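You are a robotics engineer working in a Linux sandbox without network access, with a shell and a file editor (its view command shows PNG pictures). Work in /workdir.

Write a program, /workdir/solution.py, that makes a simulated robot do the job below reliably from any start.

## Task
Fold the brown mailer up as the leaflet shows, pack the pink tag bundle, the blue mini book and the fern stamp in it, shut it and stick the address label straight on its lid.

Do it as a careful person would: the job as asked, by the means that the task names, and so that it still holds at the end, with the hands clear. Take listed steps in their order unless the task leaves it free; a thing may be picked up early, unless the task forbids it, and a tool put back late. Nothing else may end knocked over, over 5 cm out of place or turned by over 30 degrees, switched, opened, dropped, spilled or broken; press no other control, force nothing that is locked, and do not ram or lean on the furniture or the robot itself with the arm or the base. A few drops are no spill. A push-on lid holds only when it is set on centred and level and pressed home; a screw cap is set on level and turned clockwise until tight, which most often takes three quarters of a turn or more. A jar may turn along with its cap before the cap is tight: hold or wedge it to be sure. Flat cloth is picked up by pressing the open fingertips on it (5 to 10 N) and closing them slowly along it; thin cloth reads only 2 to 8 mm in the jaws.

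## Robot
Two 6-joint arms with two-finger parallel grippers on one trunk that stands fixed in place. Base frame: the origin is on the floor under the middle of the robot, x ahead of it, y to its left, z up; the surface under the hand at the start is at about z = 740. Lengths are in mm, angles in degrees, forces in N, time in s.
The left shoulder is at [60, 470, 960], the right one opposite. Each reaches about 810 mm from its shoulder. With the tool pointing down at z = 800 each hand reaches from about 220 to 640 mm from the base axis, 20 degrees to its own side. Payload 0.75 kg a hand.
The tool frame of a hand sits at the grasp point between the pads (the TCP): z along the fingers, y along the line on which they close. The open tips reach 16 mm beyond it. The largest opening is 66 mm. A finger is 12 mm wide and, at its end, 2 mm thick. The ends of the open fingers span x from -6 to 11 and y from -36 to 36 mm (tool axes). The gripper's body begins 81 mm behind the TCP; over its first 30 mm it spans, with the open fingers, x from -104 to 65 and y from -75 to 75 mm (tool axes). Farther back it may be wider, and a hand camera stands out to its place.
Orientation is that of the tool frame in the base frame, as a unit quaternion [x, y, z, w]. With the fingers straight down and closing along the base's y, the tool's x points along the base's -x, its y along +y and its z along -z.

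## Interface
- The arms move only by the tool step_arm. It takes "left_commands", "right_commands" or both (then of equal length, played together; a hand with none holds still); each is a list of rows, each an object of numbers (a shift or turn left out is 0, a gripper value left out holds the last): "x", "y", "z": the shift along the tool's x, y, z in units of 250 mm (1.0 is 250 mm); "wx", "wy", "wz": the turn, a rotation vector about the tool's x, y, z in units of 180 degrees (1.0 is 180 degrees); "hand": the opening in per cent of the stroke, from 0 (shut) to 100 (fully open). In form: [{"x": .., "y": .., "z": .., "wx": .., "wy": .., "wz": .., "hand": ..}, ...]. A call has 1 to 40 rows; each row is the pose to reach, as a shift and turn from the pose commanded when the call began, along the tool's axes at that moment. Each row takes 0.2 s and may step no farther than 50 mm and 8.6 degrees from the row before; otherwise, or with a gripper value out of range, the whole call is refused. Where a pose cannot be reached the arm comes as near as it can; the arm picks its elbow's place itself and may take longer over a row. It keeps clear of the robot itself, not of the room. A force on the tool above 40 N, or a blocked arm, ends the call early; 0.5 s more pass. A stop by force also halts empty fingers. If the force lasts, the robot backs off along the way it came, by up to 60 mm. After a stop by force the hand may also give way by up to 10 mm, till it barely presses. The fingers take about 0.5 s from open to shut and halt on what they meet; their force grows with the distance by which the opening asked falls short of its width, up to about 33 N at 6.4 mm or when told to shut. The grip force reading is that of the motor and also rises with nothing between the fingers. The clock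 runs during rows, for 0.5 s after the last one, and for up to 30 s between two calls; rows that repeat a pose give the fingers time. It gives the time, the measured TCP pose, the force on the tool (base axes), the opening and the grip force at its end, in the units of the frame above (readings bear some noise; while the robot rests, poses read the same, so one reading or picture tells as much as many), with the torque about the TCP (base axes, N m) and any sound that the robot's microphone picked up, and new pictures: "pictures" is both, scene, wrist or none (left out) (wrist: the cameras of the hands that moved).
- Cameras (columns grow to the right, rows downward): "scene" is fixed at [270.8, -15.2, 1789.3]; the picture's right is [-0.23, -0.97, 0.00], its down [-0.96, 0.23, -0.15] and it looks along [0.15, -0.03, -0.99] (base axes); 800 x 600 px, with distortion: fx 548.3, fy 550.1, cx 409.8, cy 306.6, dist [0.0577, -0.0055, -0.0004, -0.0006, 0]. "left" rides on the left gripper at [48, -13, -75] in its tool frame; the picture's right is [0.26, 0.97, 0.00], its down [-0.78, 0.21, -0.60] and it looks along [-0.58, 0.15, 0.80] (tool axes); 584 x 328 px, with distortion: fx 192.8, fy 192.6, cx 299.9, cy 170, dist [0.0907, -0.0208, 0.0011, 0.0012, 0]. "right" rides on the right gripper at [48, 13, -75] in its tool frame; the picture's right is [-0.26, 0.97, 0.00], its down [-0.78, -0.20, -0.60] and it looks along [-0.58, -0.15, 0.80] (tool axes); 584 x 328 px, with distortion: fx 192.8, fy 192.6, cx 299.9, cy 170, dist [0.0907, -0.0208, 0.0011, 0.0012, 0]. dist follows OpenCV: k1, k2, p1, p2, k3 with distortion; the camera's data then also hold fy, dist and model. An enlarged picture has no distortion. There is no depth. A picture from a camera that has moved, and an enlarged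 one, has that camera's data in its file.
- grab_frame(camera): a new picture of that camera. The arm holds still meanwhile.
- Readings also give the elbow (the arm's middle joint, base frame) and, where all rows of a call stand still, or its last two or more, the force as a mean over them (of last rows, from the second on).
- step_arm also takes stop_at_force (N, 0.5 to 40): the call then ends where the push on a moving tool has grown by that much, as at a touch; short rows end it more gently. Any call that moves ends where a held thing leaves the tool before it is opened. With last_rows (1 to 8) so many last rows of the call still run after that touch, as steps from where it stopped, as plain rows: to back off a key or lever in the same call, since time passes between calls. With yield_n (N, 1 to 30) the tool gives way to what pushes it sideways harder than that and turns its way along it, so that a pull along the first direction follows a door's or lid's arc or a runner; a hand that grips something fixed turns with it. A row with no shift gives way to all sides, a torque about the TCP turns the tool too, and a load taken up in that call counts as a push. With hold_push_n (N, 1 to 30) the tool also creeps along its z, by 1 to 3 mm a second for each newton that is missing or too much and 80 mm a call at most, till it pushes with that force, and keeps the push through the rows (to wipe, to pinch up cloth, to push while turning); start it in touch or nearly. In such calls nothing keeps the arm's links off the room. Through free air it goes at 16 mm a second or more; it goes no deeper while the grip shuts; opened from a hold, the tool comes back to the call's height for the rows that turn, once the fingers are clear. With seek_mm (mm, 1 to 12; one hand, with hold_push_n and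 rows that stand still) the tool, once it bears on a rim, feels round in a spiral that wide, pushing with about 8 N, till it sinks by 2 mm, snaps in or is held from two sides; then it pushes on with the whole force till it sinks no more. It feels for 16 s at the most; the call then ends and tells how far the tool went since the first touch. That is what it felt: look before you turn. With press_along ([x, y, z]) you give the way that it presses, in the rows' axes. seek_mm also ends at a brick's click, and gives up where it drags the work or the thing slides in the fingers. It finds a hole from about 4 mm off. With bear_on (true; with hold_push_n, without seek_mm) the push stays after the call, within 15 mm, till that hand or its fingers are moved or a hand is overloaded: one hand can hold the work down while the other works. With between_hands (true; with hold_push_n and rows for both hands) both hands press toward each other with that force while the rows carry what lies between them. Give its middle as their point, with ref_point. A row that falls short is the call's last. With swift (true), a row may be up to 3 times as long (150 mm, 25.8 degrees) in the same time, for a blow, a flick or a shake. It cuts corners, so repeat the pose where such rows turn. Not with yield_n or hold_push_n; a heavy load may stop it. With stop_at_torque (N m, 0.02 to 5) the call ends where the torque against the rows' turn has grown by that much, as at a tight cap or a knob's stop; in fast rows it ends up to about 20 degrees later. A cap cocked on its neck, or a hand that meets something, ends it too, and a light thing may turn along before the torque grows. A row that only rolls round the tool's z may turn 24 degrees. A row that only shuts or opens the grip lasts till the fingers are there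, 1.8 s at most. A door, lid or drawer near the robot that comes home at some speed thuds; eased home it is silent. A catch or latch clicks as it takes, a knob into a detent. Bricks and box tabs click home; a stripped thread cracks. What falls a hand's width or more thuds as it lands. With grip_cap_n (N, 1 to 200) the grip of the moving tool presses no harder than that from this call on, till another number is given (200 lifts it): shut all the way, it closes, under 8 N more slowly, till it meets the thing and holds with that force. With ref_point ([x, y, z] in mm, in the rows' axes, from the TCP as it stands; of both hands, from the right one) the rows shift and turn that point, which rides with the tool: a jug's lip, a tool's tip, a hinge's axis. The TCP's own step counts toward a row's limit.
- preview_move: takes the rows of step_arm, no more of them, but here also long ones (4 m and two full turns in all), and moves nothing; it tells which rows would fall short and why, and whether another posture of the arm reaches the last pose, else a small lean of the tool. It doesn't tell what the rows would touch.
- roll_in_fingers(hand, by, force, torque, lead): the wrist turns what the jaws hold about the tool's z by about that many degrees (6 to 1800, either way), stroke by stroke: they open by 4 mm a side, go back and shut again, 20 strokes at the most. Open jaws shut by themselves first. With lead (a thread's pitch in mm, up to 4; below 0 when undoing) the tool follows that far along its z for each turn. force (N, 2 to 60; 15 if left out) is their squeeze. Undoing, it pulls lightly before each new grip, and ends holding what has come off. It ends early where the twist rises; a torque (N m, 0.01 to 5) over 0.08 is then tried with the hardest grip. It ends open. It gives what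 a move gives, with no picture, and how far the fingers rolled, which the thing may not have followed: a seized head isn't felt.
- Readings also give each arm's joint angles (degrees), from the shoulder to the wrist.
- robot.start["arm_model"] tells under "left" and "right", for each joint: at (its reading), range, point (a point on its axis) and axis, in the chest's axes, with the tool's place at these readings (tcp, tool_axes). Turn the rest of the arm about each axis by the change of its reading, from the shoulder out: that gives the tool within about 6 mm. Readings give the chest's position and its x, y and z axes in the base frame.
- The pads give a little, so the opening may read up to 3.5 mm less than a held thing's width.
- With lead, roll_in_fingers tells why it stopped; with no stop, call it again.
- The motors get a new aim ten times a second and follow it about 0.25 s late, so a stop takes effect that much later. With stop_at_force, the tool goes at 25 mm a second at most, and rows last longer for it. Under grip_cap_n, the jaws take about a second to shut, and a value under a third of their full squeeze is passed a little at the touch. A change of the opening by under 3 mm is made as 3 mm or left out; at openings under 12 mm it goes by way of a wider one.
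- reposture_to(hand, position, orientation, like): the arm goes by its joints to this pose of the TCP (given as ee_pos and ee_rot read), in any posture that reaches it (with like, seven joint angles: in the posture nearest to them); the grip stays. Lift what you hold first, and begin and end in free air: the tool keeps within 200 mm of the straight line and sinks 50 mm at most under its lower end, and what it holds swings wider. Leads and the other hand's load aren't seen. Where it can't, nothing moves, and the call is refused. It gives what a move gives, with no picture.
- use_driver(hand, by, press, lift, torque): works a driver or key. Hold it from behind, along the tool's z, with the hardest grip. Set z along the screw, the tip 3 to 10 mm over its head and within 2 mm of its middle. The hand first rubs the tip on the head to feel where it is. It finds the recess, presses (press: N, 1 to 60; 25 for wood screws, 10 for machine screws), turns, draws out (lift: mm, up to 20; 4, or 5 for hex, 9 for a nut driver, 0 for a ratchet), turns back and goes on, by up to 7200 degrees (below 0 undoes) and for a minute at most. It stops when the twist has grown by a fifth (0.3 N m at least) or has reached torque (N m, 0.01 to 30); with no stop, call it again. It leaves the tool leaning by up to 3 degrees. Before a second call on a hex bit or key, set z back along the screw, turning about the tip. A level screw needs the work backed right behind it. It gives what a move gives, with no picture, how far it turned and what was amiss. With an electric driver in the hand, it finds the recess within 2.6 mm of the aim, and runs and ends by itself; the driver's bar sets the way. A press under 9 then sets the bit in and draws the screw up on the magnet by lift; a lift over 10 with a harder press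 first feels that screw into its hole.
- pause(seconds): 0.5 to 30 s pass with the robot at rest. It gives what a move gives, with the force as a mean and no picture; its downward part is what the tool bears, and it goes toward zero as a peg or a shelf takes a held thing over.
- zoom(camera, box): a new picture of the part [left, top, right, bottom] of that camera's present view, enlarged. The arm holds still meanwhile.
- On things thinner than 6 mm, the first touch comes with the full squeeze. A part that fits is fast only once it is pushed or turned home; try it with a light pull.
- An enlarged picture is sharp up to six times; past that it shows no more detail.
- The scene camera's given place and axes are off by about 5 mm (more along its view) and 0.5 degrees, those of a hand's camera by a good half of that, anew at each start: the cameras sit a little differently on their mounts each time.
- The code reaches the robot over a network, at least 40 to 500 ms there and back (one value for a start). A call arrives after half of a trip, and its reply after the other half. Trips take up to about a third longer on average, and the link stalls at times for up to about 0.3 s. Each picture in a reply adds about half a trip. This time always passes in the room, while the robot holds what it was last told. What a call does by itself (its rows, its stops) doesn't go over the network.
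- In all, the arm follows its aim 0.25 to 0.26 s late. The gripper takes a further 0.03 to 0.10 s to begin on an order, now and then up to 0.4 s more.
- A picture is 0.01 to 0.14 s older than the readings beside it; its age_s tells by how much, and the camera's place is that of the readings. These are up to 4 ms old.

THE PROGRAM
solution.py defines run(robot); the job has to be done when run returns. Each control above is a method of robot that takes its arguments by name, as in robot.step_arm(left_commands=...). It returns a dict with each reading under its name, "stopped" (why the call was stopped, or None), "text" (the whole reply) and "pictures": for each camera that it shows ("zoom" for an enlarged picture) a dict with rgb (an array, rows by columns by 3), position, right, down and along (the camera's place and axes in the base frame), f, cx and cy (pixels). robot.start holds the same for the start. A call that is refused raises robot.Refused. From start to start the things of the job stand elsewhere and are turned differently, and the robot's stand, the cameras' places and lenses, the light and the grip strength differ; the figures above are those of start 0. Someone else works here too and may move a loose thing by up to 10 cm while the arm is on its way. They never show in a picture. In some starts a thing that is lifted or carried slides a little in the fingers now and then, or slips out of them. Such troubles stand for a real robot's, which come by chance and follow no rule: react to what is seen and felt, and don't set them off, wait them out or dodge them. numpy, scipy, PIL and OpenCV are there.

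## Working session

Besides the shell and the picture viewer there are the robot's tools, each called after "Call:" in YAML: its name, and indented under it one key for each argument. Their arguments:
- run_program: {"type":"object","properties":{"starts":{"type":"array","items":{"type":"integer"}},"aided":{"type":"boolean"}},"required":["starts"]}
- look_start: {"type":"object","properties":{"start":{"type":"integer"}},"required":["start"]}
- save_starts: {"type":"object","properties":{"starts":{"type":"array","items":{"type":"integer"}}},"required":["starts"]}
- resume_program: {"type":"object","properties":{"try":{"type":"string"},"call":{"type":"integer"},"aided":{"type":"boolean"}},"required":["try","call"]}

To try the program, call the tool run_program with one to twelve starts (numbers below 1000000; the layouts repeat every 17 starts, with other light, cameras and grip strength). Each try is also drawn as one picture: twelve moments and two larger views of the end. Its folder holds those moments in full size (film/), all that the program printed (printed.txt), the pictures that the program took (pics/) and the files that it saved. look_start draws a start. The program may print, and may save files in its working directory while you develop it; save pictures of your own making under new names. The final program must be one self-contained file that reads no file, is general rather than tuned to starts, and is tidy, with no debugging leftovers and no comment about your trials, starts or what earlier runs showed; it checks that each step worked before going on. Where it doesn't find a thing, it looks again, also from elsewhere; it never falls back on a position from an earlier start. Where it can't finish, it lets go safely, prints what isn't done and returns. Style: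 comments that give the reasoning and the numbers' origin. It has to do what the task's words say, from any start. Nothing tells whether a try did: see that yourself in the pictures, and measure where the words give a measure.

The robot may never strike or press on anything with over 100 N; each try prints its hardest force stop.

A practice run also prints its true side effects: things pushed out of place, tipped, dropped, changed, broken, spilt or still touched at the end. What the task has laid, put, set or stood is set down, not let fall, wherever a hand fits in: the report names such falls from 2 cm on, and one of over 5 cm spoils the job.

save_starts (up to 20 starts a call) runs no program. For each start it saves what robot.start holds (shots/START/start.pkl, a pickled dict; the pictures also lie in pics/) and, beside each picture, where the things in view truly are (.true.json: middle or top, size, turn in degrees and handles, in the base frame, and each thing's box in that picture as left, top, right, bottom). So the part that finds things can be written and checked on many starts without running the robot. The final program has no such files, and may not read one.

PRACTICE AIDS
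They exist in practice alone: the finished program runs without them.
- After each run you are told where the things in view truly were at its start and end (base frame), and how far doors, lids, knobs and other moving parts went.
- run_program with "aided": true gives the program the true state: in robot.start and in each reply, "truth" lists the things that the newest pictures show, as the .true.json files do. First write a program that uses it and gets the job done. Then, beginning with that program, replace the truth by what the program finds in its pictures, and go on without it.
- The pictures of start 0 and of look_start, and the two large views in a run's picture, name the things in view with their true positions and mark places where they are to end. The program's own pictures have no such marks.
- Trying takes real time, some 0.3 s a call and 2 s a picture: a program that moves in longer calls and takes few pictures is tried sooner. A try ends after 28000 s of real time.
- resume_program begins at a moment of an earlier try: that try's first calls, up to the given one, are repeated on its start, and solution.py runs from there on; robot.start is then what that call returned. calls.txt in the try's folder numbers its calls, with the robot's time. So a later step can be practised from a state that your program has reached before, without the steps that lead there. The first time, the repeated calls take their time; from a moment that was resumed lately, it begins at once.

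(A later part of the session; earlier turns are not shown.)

```bash
cd /workdir; cat src/c_view* src/d_arm*
```

```text
# ---------------------------------------------------------------- pictures
class View:
    """A picture with its camera."""

    def __init__(self, picture):
        self.rgb = picture['rgb']
        self.eye = np.array(picture['position'], float)
        R = np.column_stack([picture['right'], picture['down'], picture['along']]).astype(float)
        self.R = Rot.from_matrix(R).as_matrix()
        self.f = vec(picture['f'], picture.get('fy', picture['f']))
        self.c = vec(picture['cx'], picture['cy'])
        dist = picture.get('dist')
        self.dist = np.zeros(5) if dist is None else np.array(dist, float)

    def moved(self, R, shift, about):
        """The same picture with its camera turned about a point and shifted."""
        other = object.__new__(View)
        other.__dict__.update(self.__dict__)
        other.R, other.eye = R @ self.R, about + R @ (self.eye - about) + shift
        return other

    def pixel(self, points):
        p = (np.asarray(points, float) - self.eye) @ self.R
        depth = np.maximum(p[..., 2], 1.0)
        # Far outside the picture the lens polynomial would fold points back into it.
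        x, y = np.clip(p[..., 0] / depth, -2.2, 2.2), np.clip(p[..., 1] / depth, -2.2, 2.2)
        k1, k2, p1, p2, k3 = self.dist
        r2 = np.minimum(x * x + y * y, 3.2)
        g = 1 + r2 * (k1 + r2 * (k2 + r2 * k3))
        return self.c + self.f * np.stack([x * g + 2 * p1 * x * y + p2 * (r2 + 2 * x * x),
                                           y * g + 2 * p2 * x * y + p1 * (r2 + 2 * y * y)], -1)

    def rays(self, pixels):
        ideal = ((np.asarray(pixels, float) - self.c) / self.f).reshape(-1, 1, 2)
        xy = cv2.undistortPoints(ideal, np.eye(3), self.dist).reshape(-1, 2)
        return np.column_stack([xy, np.ones(len(xy))]) @ self.R.T

    def on_level(self, pixels, z):
        rays = self.rays(pixels)
        return self.eye + rays * ((z - self.eye[2]) / rays[:, 2])[:, None]

    def inside(self, pixels, margin=2):
        h, w = self.rgb.shape[:2]
        return ((pixels[..., 0] > margin) & (pixels[..., 0] < w - 1 - margin)
                & (pixels[..., 1] > margin) & (pixels[..., 1] < h - 1 - margin))

    def sample(self, pixels, image=None):
        """Colours at a table (rows, columns, 2) of pixels; black outside the picture."""
        return cv2.remap(self.rgb if image is None else image, pixels.astype(np.float32), None,
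                         cv2.INTER_LINEAR)

    def plan(self, xs, ys, z):
        """The picture laid on the level z: one row for each of xs, one column for each of ys."""
        grid = np.stack([*np.meshgrid(xs, ys, indexing='ij'), np.full((len(xs), len(ys)), z)], -1)
        return self.sample(self.pixel(grid))


def tints(rgb):
    """Log brightness, log red over green and log green over blue: shade changes only the first."""
    log = np.log(rgb.astype(np.float32) + 6)
    return np.stack([log.mean(-1), log[..., 0] - log[..., 1], log[..., 1] - log[..., 2]], -1)


# ---------------------------------------------------------------- arms
JOINTS = [0, 1, 3, 4, 5, 6]     # of the seven readings, the third is not a joint
TIP = vec(2, 0, 16)             # middle of the shut fingertips, in tool axes
JAW = 0.33                      # how far each fingertip is from that middle, for one per cent of opening
FREE = np.zeros(3)              # no push
STIFFNESS = vec(0.9, 4.6, 4.0, 0.3, 1.2, 0.2)       # of the joints, N m for each degree


class Failed(Exception):
    """A step did not work."""


class Arm:
    """Kinematics of one arm. Joint angles are as the motors read them; poses are true ones."""

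    def __init__(self, side, start):
        model = start['arm_model'][side]
        chest = vec(*start['chest position'])
        self.side, self.sign = side, 1 if side == 'left' else -1
        self.home = np.array(model['at'])[JOINTS]
        self.range = np.array(model['range'])[JOINTS]
        self.points = np.array(model['point'])[JOINTS] + chest
        self.axes = np.array([unit(a) for a in np.array(model['axis'])[JOINTS]])
        self.tool = (vec(*model['tcp']) + chest, Rot.from_matrix(np.array(model['tool_axes']).T).as_matrix())
        self.offsets = np.zeros(6)      # true joint angles less their readings
        self.mount = np.zeros(6)        # turn and shift of the camera on its mount
        self.q = self.home.copy()       # last reading
        self.aim = self.home.copy()     # where the joints are meant to be
        self.told = self.tool           # the pose last commanded
        self.way = np.zeros(6)          # which way each joint last turned
        self.trim = np.zeros(6)         # what the model of the lag misses
        self.opening = 100.0
        self.push = FREE                # the force that the fingertips are to exert
        self.carrying = False

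    def chain(self, q):
        """Joint axes, points on them and the tool pose for these angles."""
        R, t, joint_axes, points = np.eye(3), np.zeros(3), [], []
        for axis, point, angle in zip(self.axes, self.points, q - self.home):
            joint_axes.append(R @ axis)
            points.append(R @ point + t)
            Q = turn(axis * angle)
            t = t + R @ (point - Q @ point)
            R = R @ Q
        return np.array(joint_axes), np.array(points), R @ self.tool[0] + t, R @ self.tool[1]

    def pose(self, q=None):
        """True place of the fingertips' middle and the tool's axes."""
        _, _, p, R = self.chain((self.q if q is None else q) + self.offsets)
        return p + R @ TIP, R

    def miss(self):
        """From where the fingertips are meant to be to where they are."""
        return self.pose()[0] - self.pose(self.aim)[0]

    def solve(self, tip, R, q):
        """Joint angles near q for this pose, or None if it is out of reach."""
        q = q + self.offsets
        for _ in range(40):
            joint_axes, points, p, now = self.chain(q)
            p = p + now @ TIP
            miss = np.r_[tip - p, 200 * np.radians(turn_of(R @ now.T))]
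            if np.abs(miss).max() < 0.02:
                return q - self.offsets
            J = np.vstack([np.cross(joint_axes, p - points).T, 200 * joint_axes.T])
            step = np.degrees(np.linalg.solve(J.T @ J + 4 * np.eye(6), J.T @ miss))
            q = q + step * min(1, 20 / np.abs(step).max())
        return None

    def postures(self, tip, R):
        """All elbow-up joint angles within the joints' ranges that give this pose."""
        wrist = tip - 216 * R[:, 2] - self.points[1]
        heading = np.degrees(np.arctan2(wrist[1], wrist[0])) * self.axes[0][2]
        found = []
        for roll in (0, 90, 180, -90):
            q = self.solve(tip, R, vec(heading, 25, 90, roll, 50, 0))
            if q is not None:
                q = wrap(q)
                for c in (q, wrap(q * vec(1, 1, 1, 1, -1, 1) + vec(0, 0, 0, 180, 0, 180))):
                    c = self.solve(tip, R, c)
                    if c is not None and self.margin(c) > 0:
                        found.append(c)
                break
        return found

    def room(self, q, poses):
        """The least margin on the way from q through these poses; below zero if one is out of reach.

        A wrist that is nearly straight counts as a small margin, since its joints spin there.
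        """
        least = self.margin(q)
        for tip, R, *_ in poses:
            start, now = self.pose(q)
            for part in (0.25, 0.5, 0.75, 1):
                q = self.solve(start + (tip - start) * part, turn(turn_of(R @ now.T) * part) @ now, q)
                if q is None:
                    return -99
                least = min(least, self.margin(q), abs(q[4]) / 2)
        return least

    def posture_for(self, poses):
        """A rating, and the posture at the first pose that leaves the most room for the others."""
        return max(((min(self.room(q, poses[1:]), 15) - abs(q[3]) / 100 + (q[4] > 0), q)
                    for q in self.postures(*poses[0][:2])), key=lambda option: option[0], default=(-99, None))

    def choose(self, choices, poses):
        """The first of the choices whose poses leave some room, else the one that leaves the most."""
        return max(choices, key=lambda choice: min(self.posture_for(poses(choice))[0], 6))

    def margin(self, q):
        """Degrees left to the nearest end of a joint's range; the elbow locks straight near 11."""
        return min((q - self.range[:, 0]).min(), (self.range[:, 1] - q).min(), q[2] - 20)

    def lag(self, q):
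        """How far each joint sags under the arm's weight, and how far friction holds it back.

        The links weigh about 0.8, 0.9 and 0.85 kg; the joints give 0.15 degrees for each N m.
        """
        joint_axes, points, p, R = self.chain(q)
        torque = np.zeros(6)
        for kg, centre, joints in ((0.8, 0.45 * points[1] + 0.55 * points[2], 2),
                                   (0.9, (points[2] + points[4]) / 2, 3),
                                   (0.85, p + R @ vec(8, 0, -120), 6)):
            moments = np.cross(centre - points[:joints], -0.00981 * kg * Z)
            torque[:joints] += np.sum(moments * joint_axes[:joints], 1)
        return 0.15 * torque, vec(0.3, 0.24, 0.25, 0.25, 0.17, 0.35) + 0.07 * np.abs(torque)

    def order(self, q):
        """The pose to command so that the joints come to rest at q, exerting self.push."""
        change = q - self.aim
        # Below 0.04 degrees a joint is not worth dragging through its band of friction.
        self.way = np.where(np.abs(change) > 0.04, np.sign(change), self.way)
        self.aim = q
        sag, band = self.lag(q)
        joint_axes, points, p, R = self.chain(q)
        strain = np.cross(joint_axes, p + R @ TIP - points) @ self.push / 1000 / STIFFNESS
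        return self.chain(q - sag + self.way * band + strain + self.trim)[2:]

    def halted(self):
        """A stop makes the pose of that moment the commanded one, and the arm then sags from it."""
        sag, band = self.lag(self.q)
        self.told = self.chain(self.q - sag + np.clip(sag, -band, band))[2:]
        self.aim, self.way, self.push = self.q, np.sign(sag), FREE


class Robot:
    """Both arms, moved by waypoints (fingertip place, tool axes, opening in per cent, push)."""

    def __init__(self, link):
        self.link = link
        self.left, self.right = self.arms = [Arm(side, link.start) for side in ('left', 'right')]
        self.clicks = 0
        self.note(link.start)

    def note(self, reply):
        self.reply = reply
        self.clicks += sum(line.count('click') for line in reply['text'].split('\n') if line.startswith('heard'))
        for arm in self.arms:
            arm.q = np.array(reply[arm.side + '_joint angles'])[JOINTS]
            arm.width = reply[arm.side + '_gripper_width']
            arm.force = vec(*reply[arm.side + '_contact_force'])
        return reply

    def wait(self, seconds):
        self.note(self.link.pause(seconds=seconds))

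    def plan(self, paths, step, partly):
        """Joint angles and opening for each row, the hands passing their waypoints together."""
        state = {arm: (*arm.pose(arm.aim), arm.opening, arm.push) for arm in paths}
        rows = {arm: [] for arm in paths}
        q = {arm: arm.aim for arm in paths}
        for i in range(max(len(path) for path in paths.values())):
            goal = {}
            for arm, path in paths.items():
                given = list(path[i]) if i < len(path) else []
                goal[arm] = [old if new is None else new for old, new in zip(state[arm], given + [None] * 4)]
            turns = {arm: turn_of(goal[arm][1] @ state[arm][1].T) for arm in paths}
            # Room is left below a row's limits of 50 mm and 8.6 degrees for the lag's sake.
            count = max(int(np.ceil(max(np.linalg.norm(goal[arm][0] - state[arm][0]) / step,
                                        np.linalg.norm(goal[arm][3] - state[arm][3]) / 3,
                                        np.linalg.norm(turns[arm]) / 5, 1) - 1e-6)) for arm in paths)
            for arm in paths:
                tip, R, _, push = state[arm]
                for part in np.arange(1, count + 1) / count:
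                    q[arm] = arm.solve(tip + (goal[arm][0] - tip) * part, turn(turns[arm] * part) @ R, q[arm])
                    if q[arm] is None or arm.margin(q[arm]) < 0:
                        if partly:
                            return rows
                        raise Failed('the %s hand cannot reach %s' % (arm.side, np.round(goal[arm][0])))
                    rows[arm].append((q[arm], goal[arm][2], push + (goal[arm][3] - push) * part))
            state = goal
        return rows

    def move(self, paths, step=25, partly=False, **options):
        """Play the waypoints of one hand or both, at most step mm a row; partly: as far as one hand can reach."""
        rows = self.plan(paths, step, partly)
        first, count = 0, len(next(iter(rows.values())))
        while first < count:
            commands = {}
            for arm in rows:
                p0, R0 = arm.told
                commands[arm.side + '_commands'] = lines = []
                for q, arm.opening, arm.push in rows[arm][first:first + 40]:
                    arm.told = p, R = arm.order(q)
                    numbers = np.r_[R0.T @ (p - p0) / 250, turn_of(R0.T @ R) / 180, arm.opening]
                    lines.append(dict(zip(('x', 'y', 'z', 'wx', 'wy', 'wz', 'hand'), map(float, numbers))))
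            stopped = self.note(self.link.step_arm(**commands, **options))['stopped']
            if not stopped:
                first += 40
                continue
            for arm in rows:
                arm.halted()
            # Card that brushes both fingers counts as held; losing it is no reason to stop.
            row = re.search(r'row (\d+).*left the tool', stopped)
            if not row or any(arm.carrying for arm in rows):
                raise Failed(stopped)
            first += max(int(row.group(1)) - 1, 0)

    def swing(self, arm, tip, R, later=()):
        """Go by the joints, through free air, into a posture that leaves room for the later poses."""
        rating, q = arm.posture_for([(tip, R), *later])
        if rating < -2:
            raise Failed('the %s hand cannot reach its work' % arm.side)
        self.repose(arm, q)

    def repose(self, arm, q, splits=3):
        """Go to these joint angles; where the robot finds no way, go by way of their half."""
        start = arm.q
        arm.aim, arm.trim, arm.push = start, np.zeros(6), FREE
        p, R = arm.order(q)
        try:
            self.note(self.link.reposture_to(hand=arm.side, position=p.tolist(), like=np.insert(q, 2, 0).tolist(),
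                                             orientation=Rot.from_matrix(R).as_quat().tolist()))
            arm.told = p, R
        except self.link.Refused as refusal:
            arm.aim = start
            if not splits:
                raise Failed(str(refusal))
            self.repose(arm, (start + q) / 2, splits - 1)
            self.repose(arm, q, splits - 1)

    def settle(self, *arms, within=1.0):
        """Trim the command until the fingertips are where they are meant to be; gives what is left.

        A hand that does not come nearer is touching something, and its trim is taken back.
        """
        before = {arm: (np.inf, arm.trim) for arm in arms}
        for _ in range(3):
            paths = {}
            for arm, (last, trim) in list(before.items()):
                off = np.linalg.norm(arm.miss())
                if off > 0.8 * last and off > 3:
                    arm.trim, paths[arm] = trim, [()]
                    del before[arm]
                elif off > within:
                    before[arm], paths[arm] = (off, arm.trim), [arm.pose(arm.aim)]
                    # A joint that was dragged to the end of its band shows what the model misses.
                    lag = np.where((arm.aim - arm.q) * arm.way > 0, arm.aim - arm.q, 0)
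                    arm.trim, arm.aim = arm.trim + lag * min(1, 6 / off), arm.q
            if not paths:
                break
            self.move(paths)
        return max(np.linalg.norm(arm.miss()) for arm in arms)
```

```bash
cd /workdir; cat src/e_fit* src/f_survey* src/h_bench*
```

```text
# ---------------------------------------------------------------- fitting the model to pictures
def refine(residuals, x, sigma, scale, rounds=4):
    """Robust least squares from x, with a prior of width sigma about zero; also gives its spread."""
    for _ in range(rounds):
        r = residuals(x)
        J = np.array([(residuals(x + 0.01 * e) - r) / 0.01 for e in np.eye(len(x))]).T
        weight = 1 / (scale ** 2 + r ** 2)
        H = J.T @ (weight[:, None] * J) + np.diag(1 / sigma ** 2)
        x = x - np.linalg.solve(H, J.T @ (weight * r) + x / sigma ** 2)
    return x, np.sqrt(np.diag(np.linalg.inv(H)))


def is_card(tint):
    return (tint[..., 0] > 3.6) & (tint[..., 1] > 0) & (tint[..., 2] > 0.1)


def is_mat(tint):
    return (tint[..., 0] > 3.3) & (tint[..., 1] < -0.1)


class Shot:
    """A picture as taken, which yields its true view once the camera's errors are known."""

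    def __init__(self, picture, arm=None):
        self.given, self.arm = View(picture), arm
        self.tint = cv2.GaussianBlur(tints(self.given.rgb), (0, 0), 0.7)
        if arm:
            self.q = arm.q
            self.tcp, self.R = arm.chain(arm.q)[2:]

    def view(self, scene_error, q=None):
        """The camera's true view, or the one it would have with the arm's joints at q."""
        if not self.arm:
            return self.given.moved(turn(scene_error[:3]), scene_error[3:], self.given.eye)
        p, R = self.arm.chain((self.q if q is None else q) + self.arm.offsets)[2:]
        mount = self.arm.mount
        return self.given.moved(R @ turn(mount[:3]) @ self.R.T, p + R @ mount[3:] - self.tcp, self.tcp)


def rim_points(frames, eye, rims):
    """These rim points on the face that the eye sees, with the outward normal and the tangent."""
    R = frames[0][RIM_PANEL[rims]]
    p = np.einsum('nij,nj->ni', R, RIM_POINT[rims]) + frames[1][RIM_PANEL[rims]]
    face = R[:, :, 2]
    p = p + face * np.sign(np.sum((eye - p) * face, 1))[:, None] * CARD / 2
    normal = np.einsum('nij,nj->ni', R, RIM_NORMAL[rims])
    return p, normal, np.cross(face, normal)


def rim_pixels(view, frames, rims):
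    """Those of the rim points that lie in the picture, their pixels and their outward normals there."""
    p, normal, tangent = rim_points(frames, view.eye, rims)
    pixels = view.pixel(p)
    along = view.pixel(p + tangent) - pixels
    across = np.column_stack([-along[:, 1], along[:, 0]]) / (np.linalg.norm(along, axis=1)[:, None] + 1e-9)
    across *= np.sign(np.sum((view.pixel(p + normal) - pixels) * across, 1))[:, None]
    seen = view.inside(pixels, 4) & ((p - view.eye) @ view.R[:, 2] > 30)
    return rims[seen], pixels[seen], across[seen]


def edges_on_mat(shot, view, frames, reach):
    """Where card gives way to the green mat within reach pixels of each cut edge of the model."""
    rims, pixels, across = rim_pixels(view, frames, np.flatnonzero(RIM_CUT))
    if not len(rims):
        return rims, pixels, across
    s = np.arange(-reach - 2, reach + 2.1, 0.5)
    line = view.sample(pixels[:, None] + s[None, :, None] * across[:, None], shot.tint)
    s = s[4:-4]
    level = line[..., 1] + 0.5 * line[..., 0]
    score = (level[:, 2:-6] - level[:, 6:-2]) * is_card(line[:, :-8]) * is_mat(line[:, 8:])
    score = score * np.exp(-0.25 * (s / reach) ** 2)
    near = np.abs(s - s[score.argmax(1), None]) < 1.6
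    slope = np.maximum(0, -np.gradient(level, axis=1))[:, 4:-4] ** 2 * near + 1e-12
    pixels = pixels + ((slope * s).sum(1) / slope.sum(1))[:, None] * across
    found = score.max(1) > 0.15
    return rims[found], pixels[found], across[found]


def misfit(view, frames, edges):
    """Pixels by which the model misses each edge that was found."""
    rims, pixels, across = edges
    return np.sum((view.pixel(rim_points(frames, view.eye, rims)[0]) - pixels) * across, 1)


def trace_blank(shot, view, mailer):
    """The flat blank's edges in one picture, whose camera may be some degrees off."""
    frames = mailer.frames()
    about = shot.tcp if shot.arm else mailer.at(0, 0, 0)

    def shifted(x):
        return view.moved(turn(x[:3]), x[3:], about)
    x = np.zeros(6)
    for reach in (30, 22, 16, 10, 6, 4, 3, 2, 2) if shot.arm else (10, 6, 4, 3, 2, 2):
        edges = edges_on_mat(shot, shifted(x), frames, reach)
        if len(edges[0]) < 40:
            return None
        x, _ = refine(lambda x: misfit(shifted(x), frames, edges), x, vec(3, 3, 3, 8, 8, 8), max(0.6, reach / 2))
    good = np.abs(misfit(shifted(x), frames, edges)) < 1
    return [part[good] for part in edges] if good.mean() > 0.7 else None


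def find_blank(shot):
    """Rough place of the flat blank: where its outline has card inside and the mat outside."""
    cell = 3.0
    xs, ys = np.arange(-150, 900, cell), np.arange(-600, 600, cell)
    tint = tints(shot.given.plan(xs, ys, TABLE + CARD))
    mat, card = is_mat(tint).astype(np.float32), is_card(tint).astype(np.float32)
    span = np.arange(-120, 121) * cell
    offsets = np.stack(np.meshgrid(span, span, indexing='ij'), -1)
    best = (0, None)
    for yaw in range(-90, 91, 3):
        blank = (FLAT[flat_cell(*np.moveaxis(offsets @ turn(Z * yaw)[:2, :2], -1, 0))] >= 0).astype(np.float32)
        outside = cv2.dilate(blank, np.ones((9, 9))) - blank
        inside = blank - cv2.erode(blank, np.ones((9, 9)))
        score = (cv2.matchTemplate(mat, outside - blank, cv2.TM_CCORR)
                 + 0.3 * cv2.matchTemplate(card, inside, cv2.TM_CCORR)) / outside.sum()
        row, col = np.unravel_index(score.argmax(), score.shape)
        if score[row, col] > best[0]:
            best = (score[row, col], Mailer(xs[row + 120], ys[col + 120], yaw))
    return best[1] if best[0] > 0.4 else None


def calibrate(traced, mailer, arms):
    """Fit the blank's place, the joints' offsets and all cameras' errors to the traced edges.

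    The priors are the task's figures: joints some degrees off, cameras half a degree and 5 mm.
    """
    def apply(x):
        for arm, part in zip(arms, (x[9:21], x[21:33])):
            arm.offsets, arm.mount = part[:6], part[6:]
        return Mailer(mailer.x + x[0], mailer.y + x[1], mailer.yaw + x[2]), x[3:9]

    def residuals(x):
        blank, scene_error = apply(x)
        frames = blank.frames()
        return np.concatenate([misfit(shot.view(scene_error), frames, edges) for shot, edges in traced])
    sigma = np.r_[20, 20, 5, [0.5] * 3, [5] * 3, np.tile(np.r_[[2.5] * 6, [0.3] * 3, [3] * 3], 2)]
    x = np.zeros(33)
    for scale in (20, 6, 2):
        x, _ = refine(residuals, x, sigma, scale, 3)
    return (*apply(x), np.median(np.abs(residuals(x))))


# ---------------------------------------------------------------- first look
def park(b, *arms):
    """Hands out to the sides, clear of the table and of the scene camera's view."""
    for arm in arms:
        b.swing(arm, vec(250, arm.sign * 520, 1080), pointing(0, 90))
        b.duty[arm] = 'away'


def shoot(b, arm=None):
    camera = arm.side if arm else 'scene'
    return Shot(b.link.grab_frame(camera=camera)['pictures'][camera], arm)


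def close_up(b, arm, points):
    """An enlarged picture of these points; the robot widens the frame to the picture's shape."""
    view = b.cameras[arm].view(b.scene_error, arm and arm.q)
    size = vec(*view.rgb.shape[1::-1])
    pixels = np.clip(view.pixel(points), 0, size)
    # Past six times there is no more detail.
    span = size * np.clip(((np.ptp(pixels, axis=0) + 24) / size).max(), 1 / 6, 1)
    corner = np.clip((pixels.min(0) + pixels.max(0) - span) / 2, 0, size - span)
    box = [int(x) for x in (*corner, *(corner + span))]
    return Shot(b.link.zoom(camera=arm.side if arm else 'scene', box=box)['pictures']['zoom'], arm)


def sight_blank(b):
    """The flat blank in the scene camera's picture: the picture, the rough place and the edges."""
    shot = shoot(b)
    mailer = find_blank(shot)
    if mailer:
        shot = close_up(b, None, mailer.outline())
        edges = trace_blank(shot, shot.given, mailer)
        if edges:
            return shot, mailer, edges
    raise Failed('the flat mailer is not in sight')


def measure_robot(b):
    """Use the flat blank as a target to measure the errors of arms and cameras."""
    park(b, *b.arms)
    shot, mailer, edges = sight_blank(b)
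    traced = [(shot, edges)]
    for arm in b.arms:
        s = arm.sign
        # Postures like those of the work: from the side, the front and the back, rolled both ways.
        for x, y, heading, tilt, roll in ((310, 200, -60, 88, 0), (310, 170, -90, 60, 80), (270, 40, -10, 70, 80),
                                          (270, 60, 0, 75, 0), (320, -30, -60, 75, -70), (340, 130, -90, 55, -90),
                                          (440, 130, -130, 70, -60), (430, 120, -140, 75, 10), (370, 120, -90, 70, 0),
                                          (320, 290, -78, 16, 180)):
            b.swing(arm, vec(x, s * y, 880 if tilt > 20 else 975), pointing(s * heading, tilt, s * roll))
            b.wait(0.5)
            shot = shoot(b, arm)
            edges = trace_blank(shot, shot.view(None), mailer)
            if edges:
                traced.append((shot, edges))
        park(b, arm)
    # The blank has to have lain still meanwhile, and each hand has to have seen it from most places.
    if sight_blank(b)[1].apart(mailer) > 12 or min(sum(s.arm is arm for s, _ in traced) for arm in b.arms) < 6:
        raise Failed('the mailer was not seen lying still')
    mailer, scene_error, spread = calibrate(traced, mailer, b.arms)
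    if spread > 1:
        raise Failed('the pictures of the mailer do not agree')
    b.mailer, b.scene_error = mailer, scene_error


def survey(b):
    b.until(lambda: b.mailer, lambda: measure_robot(b), 3)
    for name in ITEMS:
        find_item(b, name)
    find_label(b)


# ---------------------------------------------------------------- moves that all steps share
def lower_jaw(point, R):
    """Where the middle of the open fingertips is when the lower one of them is at this point."""
    return point + R[:, 1] * np.sign(R[2, 1]) * 100 * JAW


def resistance(angle, length):
    """Moment in N mm with which a crease of this length resists its first folding."""
    return (0.45 * angle + 7) * length / 120


def overbend(rest):
    """How far to bend a crease, for some seconds, so that it springs back to this angle."""
    return rest / 0.64 + 8.3


class Bench(Robot):
    """The robot together with what it knows of the things before it.

    Places are given in mailer axes as for the left hand, and are mirrored for the right one.
    """

    def __init__(self, link):
        super().__init__(link)
        self.cameras = {arm: Shot(link.start['pictures'][arm.side if arm else 'scene'], arm)
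                        for arm in (None, *self.arms)}
        self.mailer, self.scene_error, self.things = None, np.zeros(6), {}
        self.locked, self.packed, self.stuck = set(), [], False
        self.bent = {'front': 148, 'back': 148}
        # A hand is 'away', 'watching', 'working', or holds the mailer in the way that is named here.
        self.duty = {arm: 'away' for arm in self.arms}

    def other(self, arm):
        return self.right if arm is self.left else self.left

    def at(self, arm, u, v, w):
        return self.mailer.at(u, arm.sign * v, w)

    def along(self, arm, u, v, w):
        return self.mailer.R @ vec(u, arm.sign * v, w)

    def aim(self, arm, heading, tilt, roll=0):
        return self.mailer.R @ pointing(arm.sign * heading, tilt, arm.sign * roll)

    def panel(self, name, folds):
        """Turn and shift of a panel if these creases were folded so."""
        Rs, ts = self.mailer.copy(folds).frames()
        return Rs[NAMES.index(name)], ts[NAMES.index(name)]

    def aside(self, arm):
        """Free air beside the mailer, where the hand may swing round without sweeping over anything."""
        return vec(320, arm.sign * max(270, 290 + arm.sign * self.mailer.y), TABLE + 235)

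    def enter(self, arm, poses, opening):
        """Make ready beside the mailer for work that passes through these poses."""
        self.release(arm)
        self.swing(arm, self.aside(arm), poses[0][1], poses)
        arm.opening, self.duty[arm] = opening, 'working'

    def leave(self, arm, *via):
        self.move({arm: [(arm.pose()[0], None, None, FREE), *[(p,) for p in via], (self.aside(arm),)]}, partly=True)
        self.duty[arm] = 'away'

    def grip(self, arm, force):
        """Shut the jaws; under a cap on their force this takes about a second."""
        self.move({arm: [(None, None, 0)] + [()] * 4}, grip_cap_n=force)

    def ungrip(self, arm, opening):
        """Open the jaws, in a call of its own so that they are clear before the hand moves."""
        self.move({arm: [(None, None, opening, FREE), (), ()]}, grip_cap_n=200)

    def release(self, *arms):
        """Take these hands off the mailer if they are holding it."""
        for arm in arms:
            if self.duty[arm] in ('away', 'watching', 'working'):
                continue
            if self.duty[arm] in ('front wall', 'side wall'):
                self.move({arm: [(arm.pose()[0], None, None, FREE), ()]})
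                self.ungrip(arm, 45)
            out = self.along(arm, 0, 30, 55) if self.duty[arm] == 'wall top' else 100 * Z
            self.leave(arm, arm.pose()[0] + out)

    def let_go(self):
        """After a mishap: open the working hands, draw them back along their fingers, and clear the table."""
        for arm in sorted(self.arms, key=lambda arm: self.duty[arm] != 'working'):
            if self.duty[arm] == 'working':
                arm.carrying = False
                tip, R = arm.pose()
                self.move({arm: [(tip, R, None, FREE)]})
                self.ungrip(arm, min(100, arm.width / (2 * JAW) + 30))
                back = tip - 60 * R[:, 2] * (tip[2] < TABLE + 200)
                self.leave(arm, back, back + max(0, TABLE + 150 - back[2]) * Z)
            self.release(arm)

    def until(self, done, step, tries=4):
        """Repeat a step, which begins from whatever the cameras last showed, until its work is done."""
        trouble = 'no progress'
        for _ in range(tries):
            if done():
                return
            try:
                step()
            except Failed as failure:
                trouble = failure
                print('%s; letting go and looking again' % failure)
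                self.let_go()
                if self.mailer:
                    self.look(self.mailer.folds)
        if not done():
            raise Failed(trouble)

    # ------------------------------------------------------------ looking
    def watch(self, arm):
        """Turn the hand's camera toward the mailer, with the fingers out of the way below it."""
        if self.duty[arm] == 'away':
            self.swing(arm, self.aside(arm), pointing(-78 * arm.sign, 16, 180))
            self.move({arm: [(None, None, 100)]})
            self.duty[arm] = 'watching'

    def shots(self, points):
        """Enlarged pictures of these points, from the scene camera and from the hands that are free."""
        for arm in self.arms:
            self.watch(arm)
        return [close_up(self, arm, points) for arm in (None, *self.arms) if not arm or self.duty[arm] == 'watching']

    def look(self, expected=None):
        """Measure the mailer anew. The creases that are named have moved, probably to these angles."""
        self.mailer = track(self, self.mailer.copy(expected), list(expected or ()))

    def moved(self):
        """Look, and give up the step if the mailer is no longer where the hands took it to be."""
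        before = self.mailer
        self.look()
        if self.mailer.apart(before) > 20:
            raise Failed('the mailer has moved')

    # ------------------------------------------------------------ holding
    def press(self, spots, force):
        """Set the shut fingertips of one hand or both down on the card: {arm: (point, tool axes)}."""
        # A leaning fingertip touches with its corner, 6 mm from its middle.
        low = {arm: point + 6 * abs(R[2, 0]) * Z for arm, (point, R) in spots.items()}
        for arm, (point, R) in spots.items():
            self.enter(arm, [(point + 100 * Z, R), (point, R)], 0)
        self.move({arm: [(p + 100 * Z,), (p + 8 * Z,)] for arm, p in low.items()})
        self.settle(*spots)
        self.move({arm: [(p - Z,), (None, None, None, -force * Z)] for arm, p in low.items()}, step=4)

    def spot(self, arm, place, attitude=None, goal=None):
        """A point on the flat card and the tool's axes; by default the hand leans toward its shoulder."""
        point = self.at(arm, *place, CARD)
        if attitude:
            return point, self.aim(arm, *attitude)
        end = (goal or self.mailer).at(place[0], arm.sign * place[1], CARD)
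        reach = point - arm.points[1]
        choices = [pointing(np.degrees(np.arctan2(reach[1], reach[0])), tilt) for tilt in (62, 70, 78, 86, 54)]
        return point, arm.choose(choices, lambda R: [(p, R) for p in (point + 100 * Z, point, end, end + 100 * Z)])

    def hold(self, arm, place, attitude=None, force=14):
        """Pin the card to the mat with one fingertip."""
        if self.duty[arm] != (place, force):
            self.press({arm: self.spot(arm, place, attitude)}, force)
            self.duty[arm] = (place, force)
            self.moved()

    def carry(self, arm, goal):
        """Slide the box, one of whose walls is between the jaws, to the goal."""
        tip, R = arm.pose()
        self.move({arm: [(tip, R, 0, -2 * Z), (), ()]}, grip_cap_n=25)
        self.move({arm: [(goal.at(*self.mailer.local(tip)), goal.R @ self.mailer.R.T @ R), (), ()]}, step=8)
        self.mailer = goal.copy(self.mailer.folds)

    def clamp(self, arm, goal=None):
        """Pinch the front wall and bear down on it, which keeps the box from sliding and from turning."""
        if self.duty[arm] == 'front wall' and not goal:
            return
        tip, R = self.at(arm, -61.5, 36, 54), self.aim(arm, -90, 55, 180)
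        self.enter(arm, [(tip + 70 * Z, R), (tip, R)], 50)
        self.move({arm: [(tip + 70 * Z,), (tip,)]})
        self.settle(arm)
        self.grip(arm, 25)
        if not 0.8 < arm.width < 7:
            raise Failed('the front wall is not between the jaws')
        if goal:
            self.carry(arm, goal)
        self.move({arm: [(None, None, None, -10 * Z), ()]})
        self.duty[arm] = 'front wall'
        self.moved()

    def steady(self, arm):
        """Bear down on the top of a side wall, the one place that the closing lid leaves free."""
        if self.duty[arm] == 'wall top':
            return
        tip, R = self.at(arm, -22, 91, 77), self.aim(arm, -90, 58, 180)
        self.enter(arm, [(tip, R)], 60)
        self.move({arm: [(self.at(arm, -22, 125, 130),), (tip + 8 * Z,)]})
        self.settle(arm)
        self.move({arm: [(tip,), (None, None, None, -10 * Z), ()]}, step=4)
        self.duty[arm] = 'wall top'
        self.moved()

    # ------------------------------------------------------------ placing
    def best_place(self, x, y, yaw, panels, low=(), high=(), dxs=(-10, 0, 10)):
        """A place near (x, y) where these panels lie clear of the other things.

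        The hands need the rectangles low (u from, to, v from, to) free of all things, and high
        free of the feeder. Nudging a thing that is to be packed matters less than nudging the feeder.
        """
        def filled(rectangles):
            return [(u, v, 0) for u0, u1, v0, v1 in rectangles
                    for u in np.linspace(u0, u1, 6) for v in np.linspace(v0, v1, 9)]
        card = list(RIM_POINT[np.isin(RIM_PANEL, [NAMES.index(name) for name in panels])])
        card += [point * (0.5, 0.85, 1) for point in card[::3]]
        points = {False: np.array(card + filled(low)), True: np.array(card + filled(low) + filled(high))}

        def cost(place):
            total = abs(place.y - y) + 2 * abs(place.x - x)
            for name, thing in self.things.items():
                tall = name not in ITEMS
                gap = thing.gap(points[tall] @ place.R.T + place.at(0, 0, 0))
                total += (40 if tall else 10) * max(0, 18 - gap)
            return total
        return min((Mailer(x + dx, y + dy, yaw) for dx in dxs for dy in range(-120, 121, 4)), key=cost)

    def slide(self, goal, within):
        """Slide the blank to the goal under two fingertips, which grip card better than card grips the mat."""
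        def once():
            start = self.mailer
            # The back ears are far from the robot's platform; once they are up, the side strips serve.
            spot = ((98, 116), None) if start.folds['back'] < 10 else ((30, 152), (-90, 60))
            self.press({arm: self.spot(arm, *spot, goal) for arm in self.arms}, 4)
            paths, ends = {}, {}
            for arm in self.arms:
                place = (*start.local(arm.pose()[0])[:2], arm.pose(arm.aim)[0][2] - TABLE)
                way = [Mailer(start.x + t * (goal.x - start.x), start.y + t * (goal.y - start.y),
                              start.yaw + t * (goal.yaw - start.yaw)).at(*place) for t in (0.02, 0.25, 0.5, 0.75, 1)]
                paths[arm] = [(p, None, None, 2.5 * unit(way[-1] - way[0]) - 4 * Z) for p in way] + [()]
                ends[arm] = way[-1]
            self.move(paths, step=6)
            for _ in range(3):
                short = {arm: (ends[arm] - arm.pose()[0]) * vec(1, 1, 0) for arm in self.arms}
                if max(map(np.linalg.norm, short.values())) < 3:
                    break
                self.move({arm: [(arm.pose(arm.aim)[0] + short[arm],), ()] for arm in self.arms}, step=4)
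            self.mailer = goal.copy(start.folds)
            self.move({arm: [(arm.pose()[0], None, None, FREE), (arm.pose()[0] + 100 * Z,), (self.aside(arm),)]
                       for arm in self.arms})
            self.duty = {arm: 'away' for arm in self.arms}
            self.look()
        self.until(lambda: self.mailer.apart(goal) < within, once, 5)
```

```bash
cd /workdir; cat src/i_fold*
```

```text
# ---------------------------------------------------------------- folding the box
def named(part, arm):
    return part + (' L' if arm.sign > 0 else ' R')


def height(b, arm, name, edge):
    """How high a point on the edge of a panel is above the table."""
    return b.mailer.point(name, edge[0], arm.sign * edge[1])[2] - TABLE


def hook(b, arm, name, edge, inward, width, attitude, top, hold):
    """Lift the edge of a panel that lies flat, so that a finger can get under it afterwards.

    No finger is thin enough to slip under the card. So one stands on the mat against the edge,
    the other hand shoves the blank at it with 4.5 N, and friction lets it take the edge along
    on an arc about the crease. The panel keeps about a third of that bend.
    """
    other, push = b.other(arm), 4.5
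    b.hold(other, *hold, force=7)
    held = other.pose(other.aim)[0]
    R, d = b.aim(arm, *attitude), b.along(arm, *inward, 0)
    foot = b.at(arm, *edge, 0) - 5 * d
    b.enter(arm, [(lower_jaw(foot, R), R)], 100)
    b.move({arm: [(lower_jaw(foot + 90 * Z, R),), (lower_jaw(foot + 8 * Z, R),)]})
    b.settle(arm)
    b.move({arm: [(lower_jaw(foot, R), None, None, -5 * Z), ()]}, step=3)

    def pushing(force):
        return None, None, None, force
    b.move({other: [pushing(-3 * d - 7 * Z), (held - 6 * d,), pushing(-(2 + push) * d - 9 * Z), (),
                    pushing(-push * d - 14 * Z), ()],
            arm: [(), (), pushing(push * d - 5 * Z)]}, step=1.5)
    unload = [pushing(push * d + f * Z) for f in (-3, -2, -2, -2, -1, -1, 0, 1)]
    spokes = [Z * sind(a) - d * cosd(a) for a in range(3, top + 1, 3)]
    crease = foot + width * d + 0.5 * Z
    b.move({arm: unload + [(lower_jaw(crease + (width - 0.8) * s, R), None, None, -push * s) for s in spokes] + [()],
            other: [()] * len(unload) + [pushing(push * (s @ d) * d - 14 * Z) for s in spokes]})
    out = foot - 10 * d
    b.move({arm: [(arm.pose()[0], None, None, FREE), (lower_jaw(out + (width * sind(top) + 5) * Z, R),),
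                  (lower_jaw(out + 100 * Z, R),)],
            other: [(other.pose()[0], None, None, -10 * Z)]}, step=12)
    b.leave(arm)
    b.release(other)
    b.look({name: 0.55 * (top - 12)})


def raise_front(b):
    """Push the front wall up and over, far enough for it to spring back upright."""
    # Both hands reach farthest near the robot's middle line.
    arm, other, v = b.left, b.right, np.clip(10 - b.mailer.y, 28, 70)
    edge = (-134, v)
    if height(b, arm, 'front', edge) < 15:
        return hook(b, arm, 'front', edge, (1, 0), 72.5, (0, 77, -90), 48, ((38, -v), (-90, 55, -90)))
    b.hold(other, (40, 60), (-90, 55, -90))
    R, ahead, start = b.aim(arm, 0, 80, -90), b.mailer.R[:, 0], b.mailer.folds['front']

    def against(a):
        """At first the wall's edge rides on the finger; beyond upright the tip bears on its face."""
        r, off, past = (72, 0, 10 + a / 8) if a < 90 else (55, 2.5, 0)
        spoke, normal = Z * sind(a) - ahead * cosd(a), ahead * sind(a) + Z * cosd(a)
        point = b.at(arm, -61.5, max(v, 45), CARD / 2) + r * spoke - off * normal + past * R[:, 2]
        return lower_jaw(point, R), R, None, resistance(a, 180) / r * normal + ahead * max(0, 1 - a / 90)
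    # The jaws' play takes 8 degrees off the bend; a second go adds what the first fell short by.
    top = b.bent['front'] = min(163, b.bent['front'] + (88 - start) / 0.64 if start > 70 else overbend(88) + 8)
    outside = against(start)[0] - 8 * ahead
    b.enter(arm, [(outside, R), against(top)], 100)
    b.move({arm: [(outside + 80 * Z,), (outside,)]})
    b.move({arm: [against(a) for a in np.linspace(start, 86, 12)]}, step=6)
    b.move({arm: [against(a) for a in np.linspace(95, top, 7)]}, step=10)
    b.settle(arm)
    b.wait(12)
    b.move({arm: [(against(a)[0], R, None, FREE) for a in (140, 125, 110, 96, 70)]}, step=10)
    b.leave(arm, against(70)[0] + 70 * Z)
    b.release(other)
    b.look({'front': 86})


def raise_back(b, arm):
    """Raise the back wall by a wing of the lid, which keeps the lid in line with the wall."""
    other, name, edge = b.other(arm), named('wing', arm), (200, 145.2)
    if height(b, arm, name, edge) < 7:
        return hook(b, arm, name, edge, (0, -1), 63.5, (-90, 68, -90), 30, ((200, 20), None))

    def grip(wall, lid, wing, opening=0):
        """The lower finger lies under the wing, 38 mm from its crease."""
        R, t = b.panel(name, {'back': wall, 'lid': lid, name: wing})
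        return (R @ vec(200, arm.sign * 119.7, JAW * opening or CARD / 2) + t,
                R @ pointing(-90 * arm.sign, 0, -90 * arm.sign), opening)
    top = 159       # with the give of lid and wing this bends the wall to about 145 degrees

    def over(wall):
        """The lid is held back a little so that it passes above the front wall."""
        part = (wall - 76) / (top - 76)
        return grip(wall, -7 - 23 * part, -6 - 4 * part)
    b.hold(other, (-15, 45), (-90, 66))
    folds = b.mailer.folds
    if folds['back'] < 15:
        R = b.aim(arm, -90, 42, -90)
        under = [(lower_jaw(b.at(arm, 200, v, w), R), R) for v, w in ((160, 70), (155, 8), (150, 3.5), (120, 3.5))]
        b.enter(arm, [*under, grip(0, 0, 40), over(76), over(top), over(104)], 100)
        b.move({arm: under[:2]})
        b.settle(arm)
        b.move({arm: under[2:]}, step=5)
        b.move({arm: [grip(0, 0, 38, 100), grip(8, 4, 36, 100), grip(16, 8, 30, 100)]}, step=8)
        b.move({arm: [grip(16, 8, 30, opening) for opening in (80, 60, 40, 25, 12, 0, 0, 0, 0)]})
        rise = [grip(a, 12 - a / 4, 39.6 - 0.6 * a) for a in range(20, 77, 8)]
    else:
        tip, R, _ = grip(folds['back'], folds['lid'], folds[name])
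        b.enter(arm, [(tip, R), over(76), over(top), over(104)], 60)
        b.move({arm: [(tip - 70 * R[:, 2],), (tip,)]})
        b.grip(arm, 200)
        rise = [over(a) for a in np.linspace(min(folds['back'] + 5, 76), 76, 6)]
    if not 0.8 < arm.width < 7:
        raise Failed('the wing is not between the jaws')
    b.move({arm: rise}, step=12)
    # The wall is about to sweep over the bottom, so the other hand moves out to the strip, then away.
    b.release(other)
    b.press({other: b.spot(other, (-30, 205), (-90, 72, -90))}, 6)
    b.duty[other] = 'strip'

    def bend(angles):
        return [(*over(a), resistance(a, 180) / 73 * b.along(arm, -sind(a), 0, cosd(a)) - Z) for a in angles]
    b.move({arm: bend(np.linspace(83, 125, 7)), other: [(None, None, None, b.along(arm, 1.5, 0, -6))]}, step=12)
    b.release(other)
    b.move({arm: bend(np.linspace(130, top, 5))}, step=12)
    b.settle(arm)
    b.wait(12)
    b.move({arm: [(*over(a), FREE) for a in np.linspace(top - 10, 104, 5)]}, step=12)
    b.ungrip(arm, 100)
    tip, R, _ = over(104)
    b.leave(arm, tip - 45 * R[:, 2], tip - 45 * R[:, 2] + 90 * Z)
    b.look({'back': 86, 'lid': -6, name: 0})


def bend_back(b, arm):
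    """Press the back wall over with the fingertips: through the lid it cannot be bent far enough to stay."""
    def against(a, off=3, back=0):
        """The tips slide down the wall as they push, and their friction keeps the blank on its place."""
        heading, tilt, r = [np.interp(a, (85, 110, 150), values) for values in
                            ((-135, -130, -120), (24, 36, 58), (60, 55, 50))]
        R = b.aim(arm, heading, tilt)
        return b.mailer.copy({'back': a}).point('back', 61.5 + r, arm.sign * 72, -off) - back * R[:, 2], R
    start = b.mailer.folds['back'] - 4
    top = b.bent['back'] = min(160, b.bent['back'] + 4)
    b.enter(arm, [against(start, 12, 50)] + [against(a) for a in (start, 110, top)], 0)
    b.move({arm: [(against(start, 12, 50)[0] + b.along(arm, 0, 110, 50),), against(start, 12, 50), against(start, 8)]})
    b.move({arm: [(*against(a), None, -np.interp(a, (95, 150), (0, 3)) * Z) for a in np.linspace(start, top, 12)]}, step=6)
    b.settle(arm)
    b.wait(12)
    b.move({arm: [(*against(a), None, FREE) for a in np.linspace(top - 8, 85, 8)] + [against(85, 12, 50)]}, step=8)
    b.leave(arm, against(85, 12, 50)[0] + b.along(arm, 0, 110, 50))
    b.look({'back': 92, 'lid': 0, 'back ear L': -15, 'back ear R': -15})


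def nudge_ear(b, arm):
    """Push a back ear round with the fingertips, out from under the wing that hides it from above."""
    name = named('back ear', arm)

    def behind(a, off=4, back=0):
        """Steep at first, to keep the camera above the feeder; then flat, to pass under the wing."""
        heading, tilt, w = [np.interp(a, (0, 30, 60, 90, 140), values) for values in
                            ((-105, -95, -85, -80, -76), (52, 43, 38, 37, 35), (32, 32, 32, 31, 25))]
        R = b.aim(arm, heading, tilt)
        return b.mailer.copy({name: a}).point(name, 61.5 + w, arm.sign * 137.7, -off) - back * R[:, 2], R
    start = b.mailer.folds[name]
    b.enter(arm, [behind(a) for a in (start, 60, 125, 50)], 0)
    b.move({arm: [(behind(start, 16, 40)[0] + 70 * Z,), behind(start, 16, 18), behind(start, 16)]})
    b.settle(arm)
    b.move({arm: [(*behind(a), None, resistance(a, 68) / 48 * unit(behind(a + 1)[0] - behind(a)[0]))
                  for a in np.linspace(start, 125, 9)]}, step=8)
    b.move({arm: [(*behind(a), None, FREE) for a in np.linspace(125, 50, 6)] + [behind(50, 8, 40)]}, step=12)
    b.leave(arm)
    b.look({name: 60})


def fold_ear(b, arm, wall):
    """Take an ear between the jaws, overbend it, and then stand its wall upright by it."""
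    name, end = named(wall + ' ear', arm), 1 if wall == 'back' else -1
    b.hold(b.other(arm), (-10, 118), (-90, 86, 180), 10)
    if wall == 'back' and b.mailer.folds[name] < 40:
        return nudge_ear(b, arm)
    # The fingers lie in the ear's plane; at the back they lean out to clear the lid.
    steep, w = (53, 45) if wall == 'back' else (80, 42)
    start, leaning = b.mailer.folds[name] + 8, b.mailer.folds[wall]

    def grip(a, opening=0, lean=None):
        R, t = b.panel(name, {name: a, wall: lean or np.interp(a, (start, start + 40), (leaning, 85))})
        z, x = vec(-end * sind(steep), -arm.sign * cosd(steep), 0), vec(-end * cosd(steep), arm.sign * sind(steep), 0)
        return R @ vec(end * (61.5 + w), arm.sign * 132.7, CARD / 2) + t, R @ axes(z, np.cross(z, x)), opening
    tip, R, _ = grip(start)
    # The end of the arc may be out of reach; an ear that stays a little open is pushed in by the outer wall.
    top = arm.choose(overbend(87) - np.arange(0, 24, 4), lambda top: [grip(a) for a in (start, 100, top)])
    b.enter(arm, [grip(a) for a in (start, 100, top, 90)], 55)
    b.move({arm: [(tip - 60 * R[:, 2] + 60 * Z,), (tip - 60 * R[:, 2],), (tip,)]})
    b.settle(arm)
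    b.move({arm: [grip(start, opening) for opening in (50, 30, 15, 0, 0, 0)]})
    if not 0.8 < arm.width < 7:
        raise Failed('the ear is not between the jaws')
    b.move({arm: [grip(a) for a in np.linspace(start, top, 14)[1:]]}, step=12)
    b.settle(arm)
    b.wait(12)
    b.move({arm: [grip(a) for a in np.linspace(top - 10, 90, 6)] + [grip(90, 0, 89)]}, step=12)
    b.settle(arm)
    b.wait(5)
    b.ungrip(arm, 40)
    tip, R, _ = grip(90, 0, 89)
    b.leave(arm, tip - 60 * R[:, 2], tip - 60 * R[:, 2] + 60 * Z)
    b.look({name: 87, wall: 86})


def curl_strip(b, arm):
    """Get a finger under a side strip, grip its end and crease the outer wall by standing it up."""
    outer, top, inner = (named(part, arm) for part in ('outer', 'top', 'inner'))

    def grip(a, bend, opening=0):
        R, t = b.panel(inner, {outer: a, top: 8, inner: bend})
        return (R @ vec(-33, arm.sign * 211.1, JAW * opening or CARD / 2) + t,
                R @ pointing(-90 * arm.sign, 0, -90 * arm.sign), opening)
    R = b.aim(arm, -90, 55, -90)
    under = [(lower_jaw(b.at(arm, -33, v, w), R), R) for v, w in ((258, 70), (252, 9), (248, 4), (228, 5), (212, 18))]
    b.enter(arm, [*under, grip(45, 26), grip(91, 5), grip(55, 15)], 100)
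    b.move({arm: under[:2]})
    b.settle(arm)
    b.move({arm: under[2:] + [grip(2, 45, 100)]}, step=8)
    b.move({arm: [grip(2, 45, opening) for opening in (80, 60, 40, 25, 12, 0, 0, 0, 0)]})
    if not 0.8 < arm.width < 7:
        raise Failed('the side strip is not between the jaws')
    b.move({arm: [grip(a, 47 - 0.46 * a) for a in np.linspace(15, 91, 6)]}, step=10)
    b.wait(6)
    b.move({arm: [grip(75, 10), grip(55, 15)]}, step=12)
    b.ungrip(arm, 50)
    tip, R, _ = grip(55, 15)
    b.leave(arm, tip - 55 * R[:, 2], b.at(arm, -33, 250, 130))
    b.look({outer: 50, top: 5, inner: 20})


def astride(b, arm, v, w, tilt, opening, finger=1, skew=0):
    """A pose with the jaws across a side wall and the outer (1) or inner (-1) fingertip at v, w."""
    R = b.aim(arm, skew - 90, tilt, 90)
    inward = R[:, 1] * np.sign(R[:, 1] @ b.along(arm, 0, -1, 0))
    return b.at(arm, -10, v, w) + finger * JAW * opening * inward, R, opening


def roll_strip(b, arm):
    """Roll the strip over the ears and squeeze the double wall until its tabs click into the bottom."""
    outer, top, inner = (named(part, arm) for part in ('outer', 'top', 'inner'))

    def rolling(skew):
        """The inner finger pushes the strip up, rides over it and draws its end down; the outer one backs the wall."""
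        inside = ((200, 170, 85, 60), (200, 70, 82, 60), (165, 70, 80, 60), (125, 88, 76, 80),
                  (100, 98, 72, 100), (82, 100, 68, 100), (65, 98, 65, 100), (42, 88, 62, 100))
        return ([astride(b, arm, *pose, -1, skew) for pose in inside]
                + [astride(b, arm, *pose, 1, skew) for pose in ((96, 45, 64, 100), (96, 30, 72, 92))])
    path = rolling(arm.choose((0, 4, 8, 12), rolling))
    b.enter(arm, path + [astride(b, arm, 90, 20, 89, 0)], 60)
    b.move({arm: path[:2]})
    b.move({arm: path[2:]}, step=8)
    b.release(b.other(arm))
    b.look({outer: 88, top: 60, inner: 90})
    heard = b.clicks
    for attempt in range(7):
        b.move({arm: [astride(b, arm, 96, 29, 82, 67), astride(b, arm, 96, 22, 89, 50)]}, step=6)
        b.settle(arm)
        b.move({arm: [astride(b, arm, 90, 20, 84 if attempt else 89, 0)] + [()] * 5}, step=6, grip_cap_n=30)
        # Three layers of card read under 10.2 mm: the tabs are then over their slots.
        for depth, force in ((0, 8), (2, 14), (4, 20)):
            if b.clicks < heard + 2 and arm.width < 10.2:
                b.move({arm: [(*astride(b, arm, 90, 20 - depth, 89, 0), -force * Z), (), ()]}, step=3, grip_cap_n=10)
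        if b.clicks > heard:
            b.mailer.folds.update({outer: 90, top: 82, inner: 98})
            b.duty[arm] = 'side wall'
            b.locked.add(arm)
            return b.look()
        # The tabs have stalled on the bottom; each fresh squeeze sets the creases a little further.
        b.move({arm: [(None, None, None, FREE), astride(b, arm, 96, 30, 80, 80), (), ()]})
        b.look()
    raise Failed('the tabs of the %s wall do not click home' % arm.side)


def build_side(b, arm):
    """Take the next step with a side strip."""
    inner, edge, attitude = named('inner', arm), (-10, 243.4), (-90, 86, 180)
    if height(b, arm, inner, edge) < 12:
        return hook(b, arm, inner, edge, (0, -1), 74, (-90, 68, -90), 63, ((-12, 50), attitude))
    b.hold(b.other(arm), (-25, 50), attitude, 12)
    (curl_strip if b.mailer.folds[named('outer', arm)] < 25 else roll_strip)(b, arm)


def fold_box(b):
    """The leaflet's first four steps: front and back wall, ears, outer walls, inner walls."""
    def fold(name):
        return b.mailer.folds[name]

    def nearer():
        return b.left if b.mailer.y > -40 else b.right
    # At x = 405 the hand that lifts the front wall's edge just clears the robot's platform.
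    b.slide(b.best_place(410, -10, 0, NAMES, dxs=(0, 10)), 7)
    b.until(lambda: fold('front') > 84.5 or b.bent['front'] > 162, lambda: raise_front(b), 9)
    # At x = 325 the lid is within reach, and a hand at the side walls still clears the platform.
    flat = [name for name in NAMES if not name.startswith('front')]
    b.slide(b.best_place(322, -10, 1, flat), 9)
    b.until(lambda: fold('back') > 70, lambda: raise_back(b, nearer()), 9)
    b.until(lambda: fold('back') > 90 or b.bent['back'] > 159, lambda: bend_back(b, nearer()))
    b.slide(b.best_place(322, -5, 1, ('inner L', 'inner R'), high=[(60, 170, -262, -200)]), 14)
    for arm in b.arms:
        for wall in ('back', 'front'):
            b.until(lambda: fold(named(wall + ' ear', arm)) > 72, lambda: fold_ear(b, arm, wall), 5)
    b.slide(b.best_place(322, b.mailer.y, 0, ('inner L', 'inner R'), low=[(-55, 10, 246, 285)]), 14)
    b.until(lambda: b.left in b.locked, lambda: build_side(b, b.left), 10)
    b.carry(b.left, b.best_place(330, 25, 0, ('bottom', 'outer R', 'inner R'), high=[(-60, 15, -350, -246)]))
    b.release(b.left)
    b.look()
    b.until(lambda: b.right in b.locked, lambda: build_side(b, b.right), 10)
    b.carry(b.right, Mailer(*HOME))
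    b.release(b.right)
    b.look()
```

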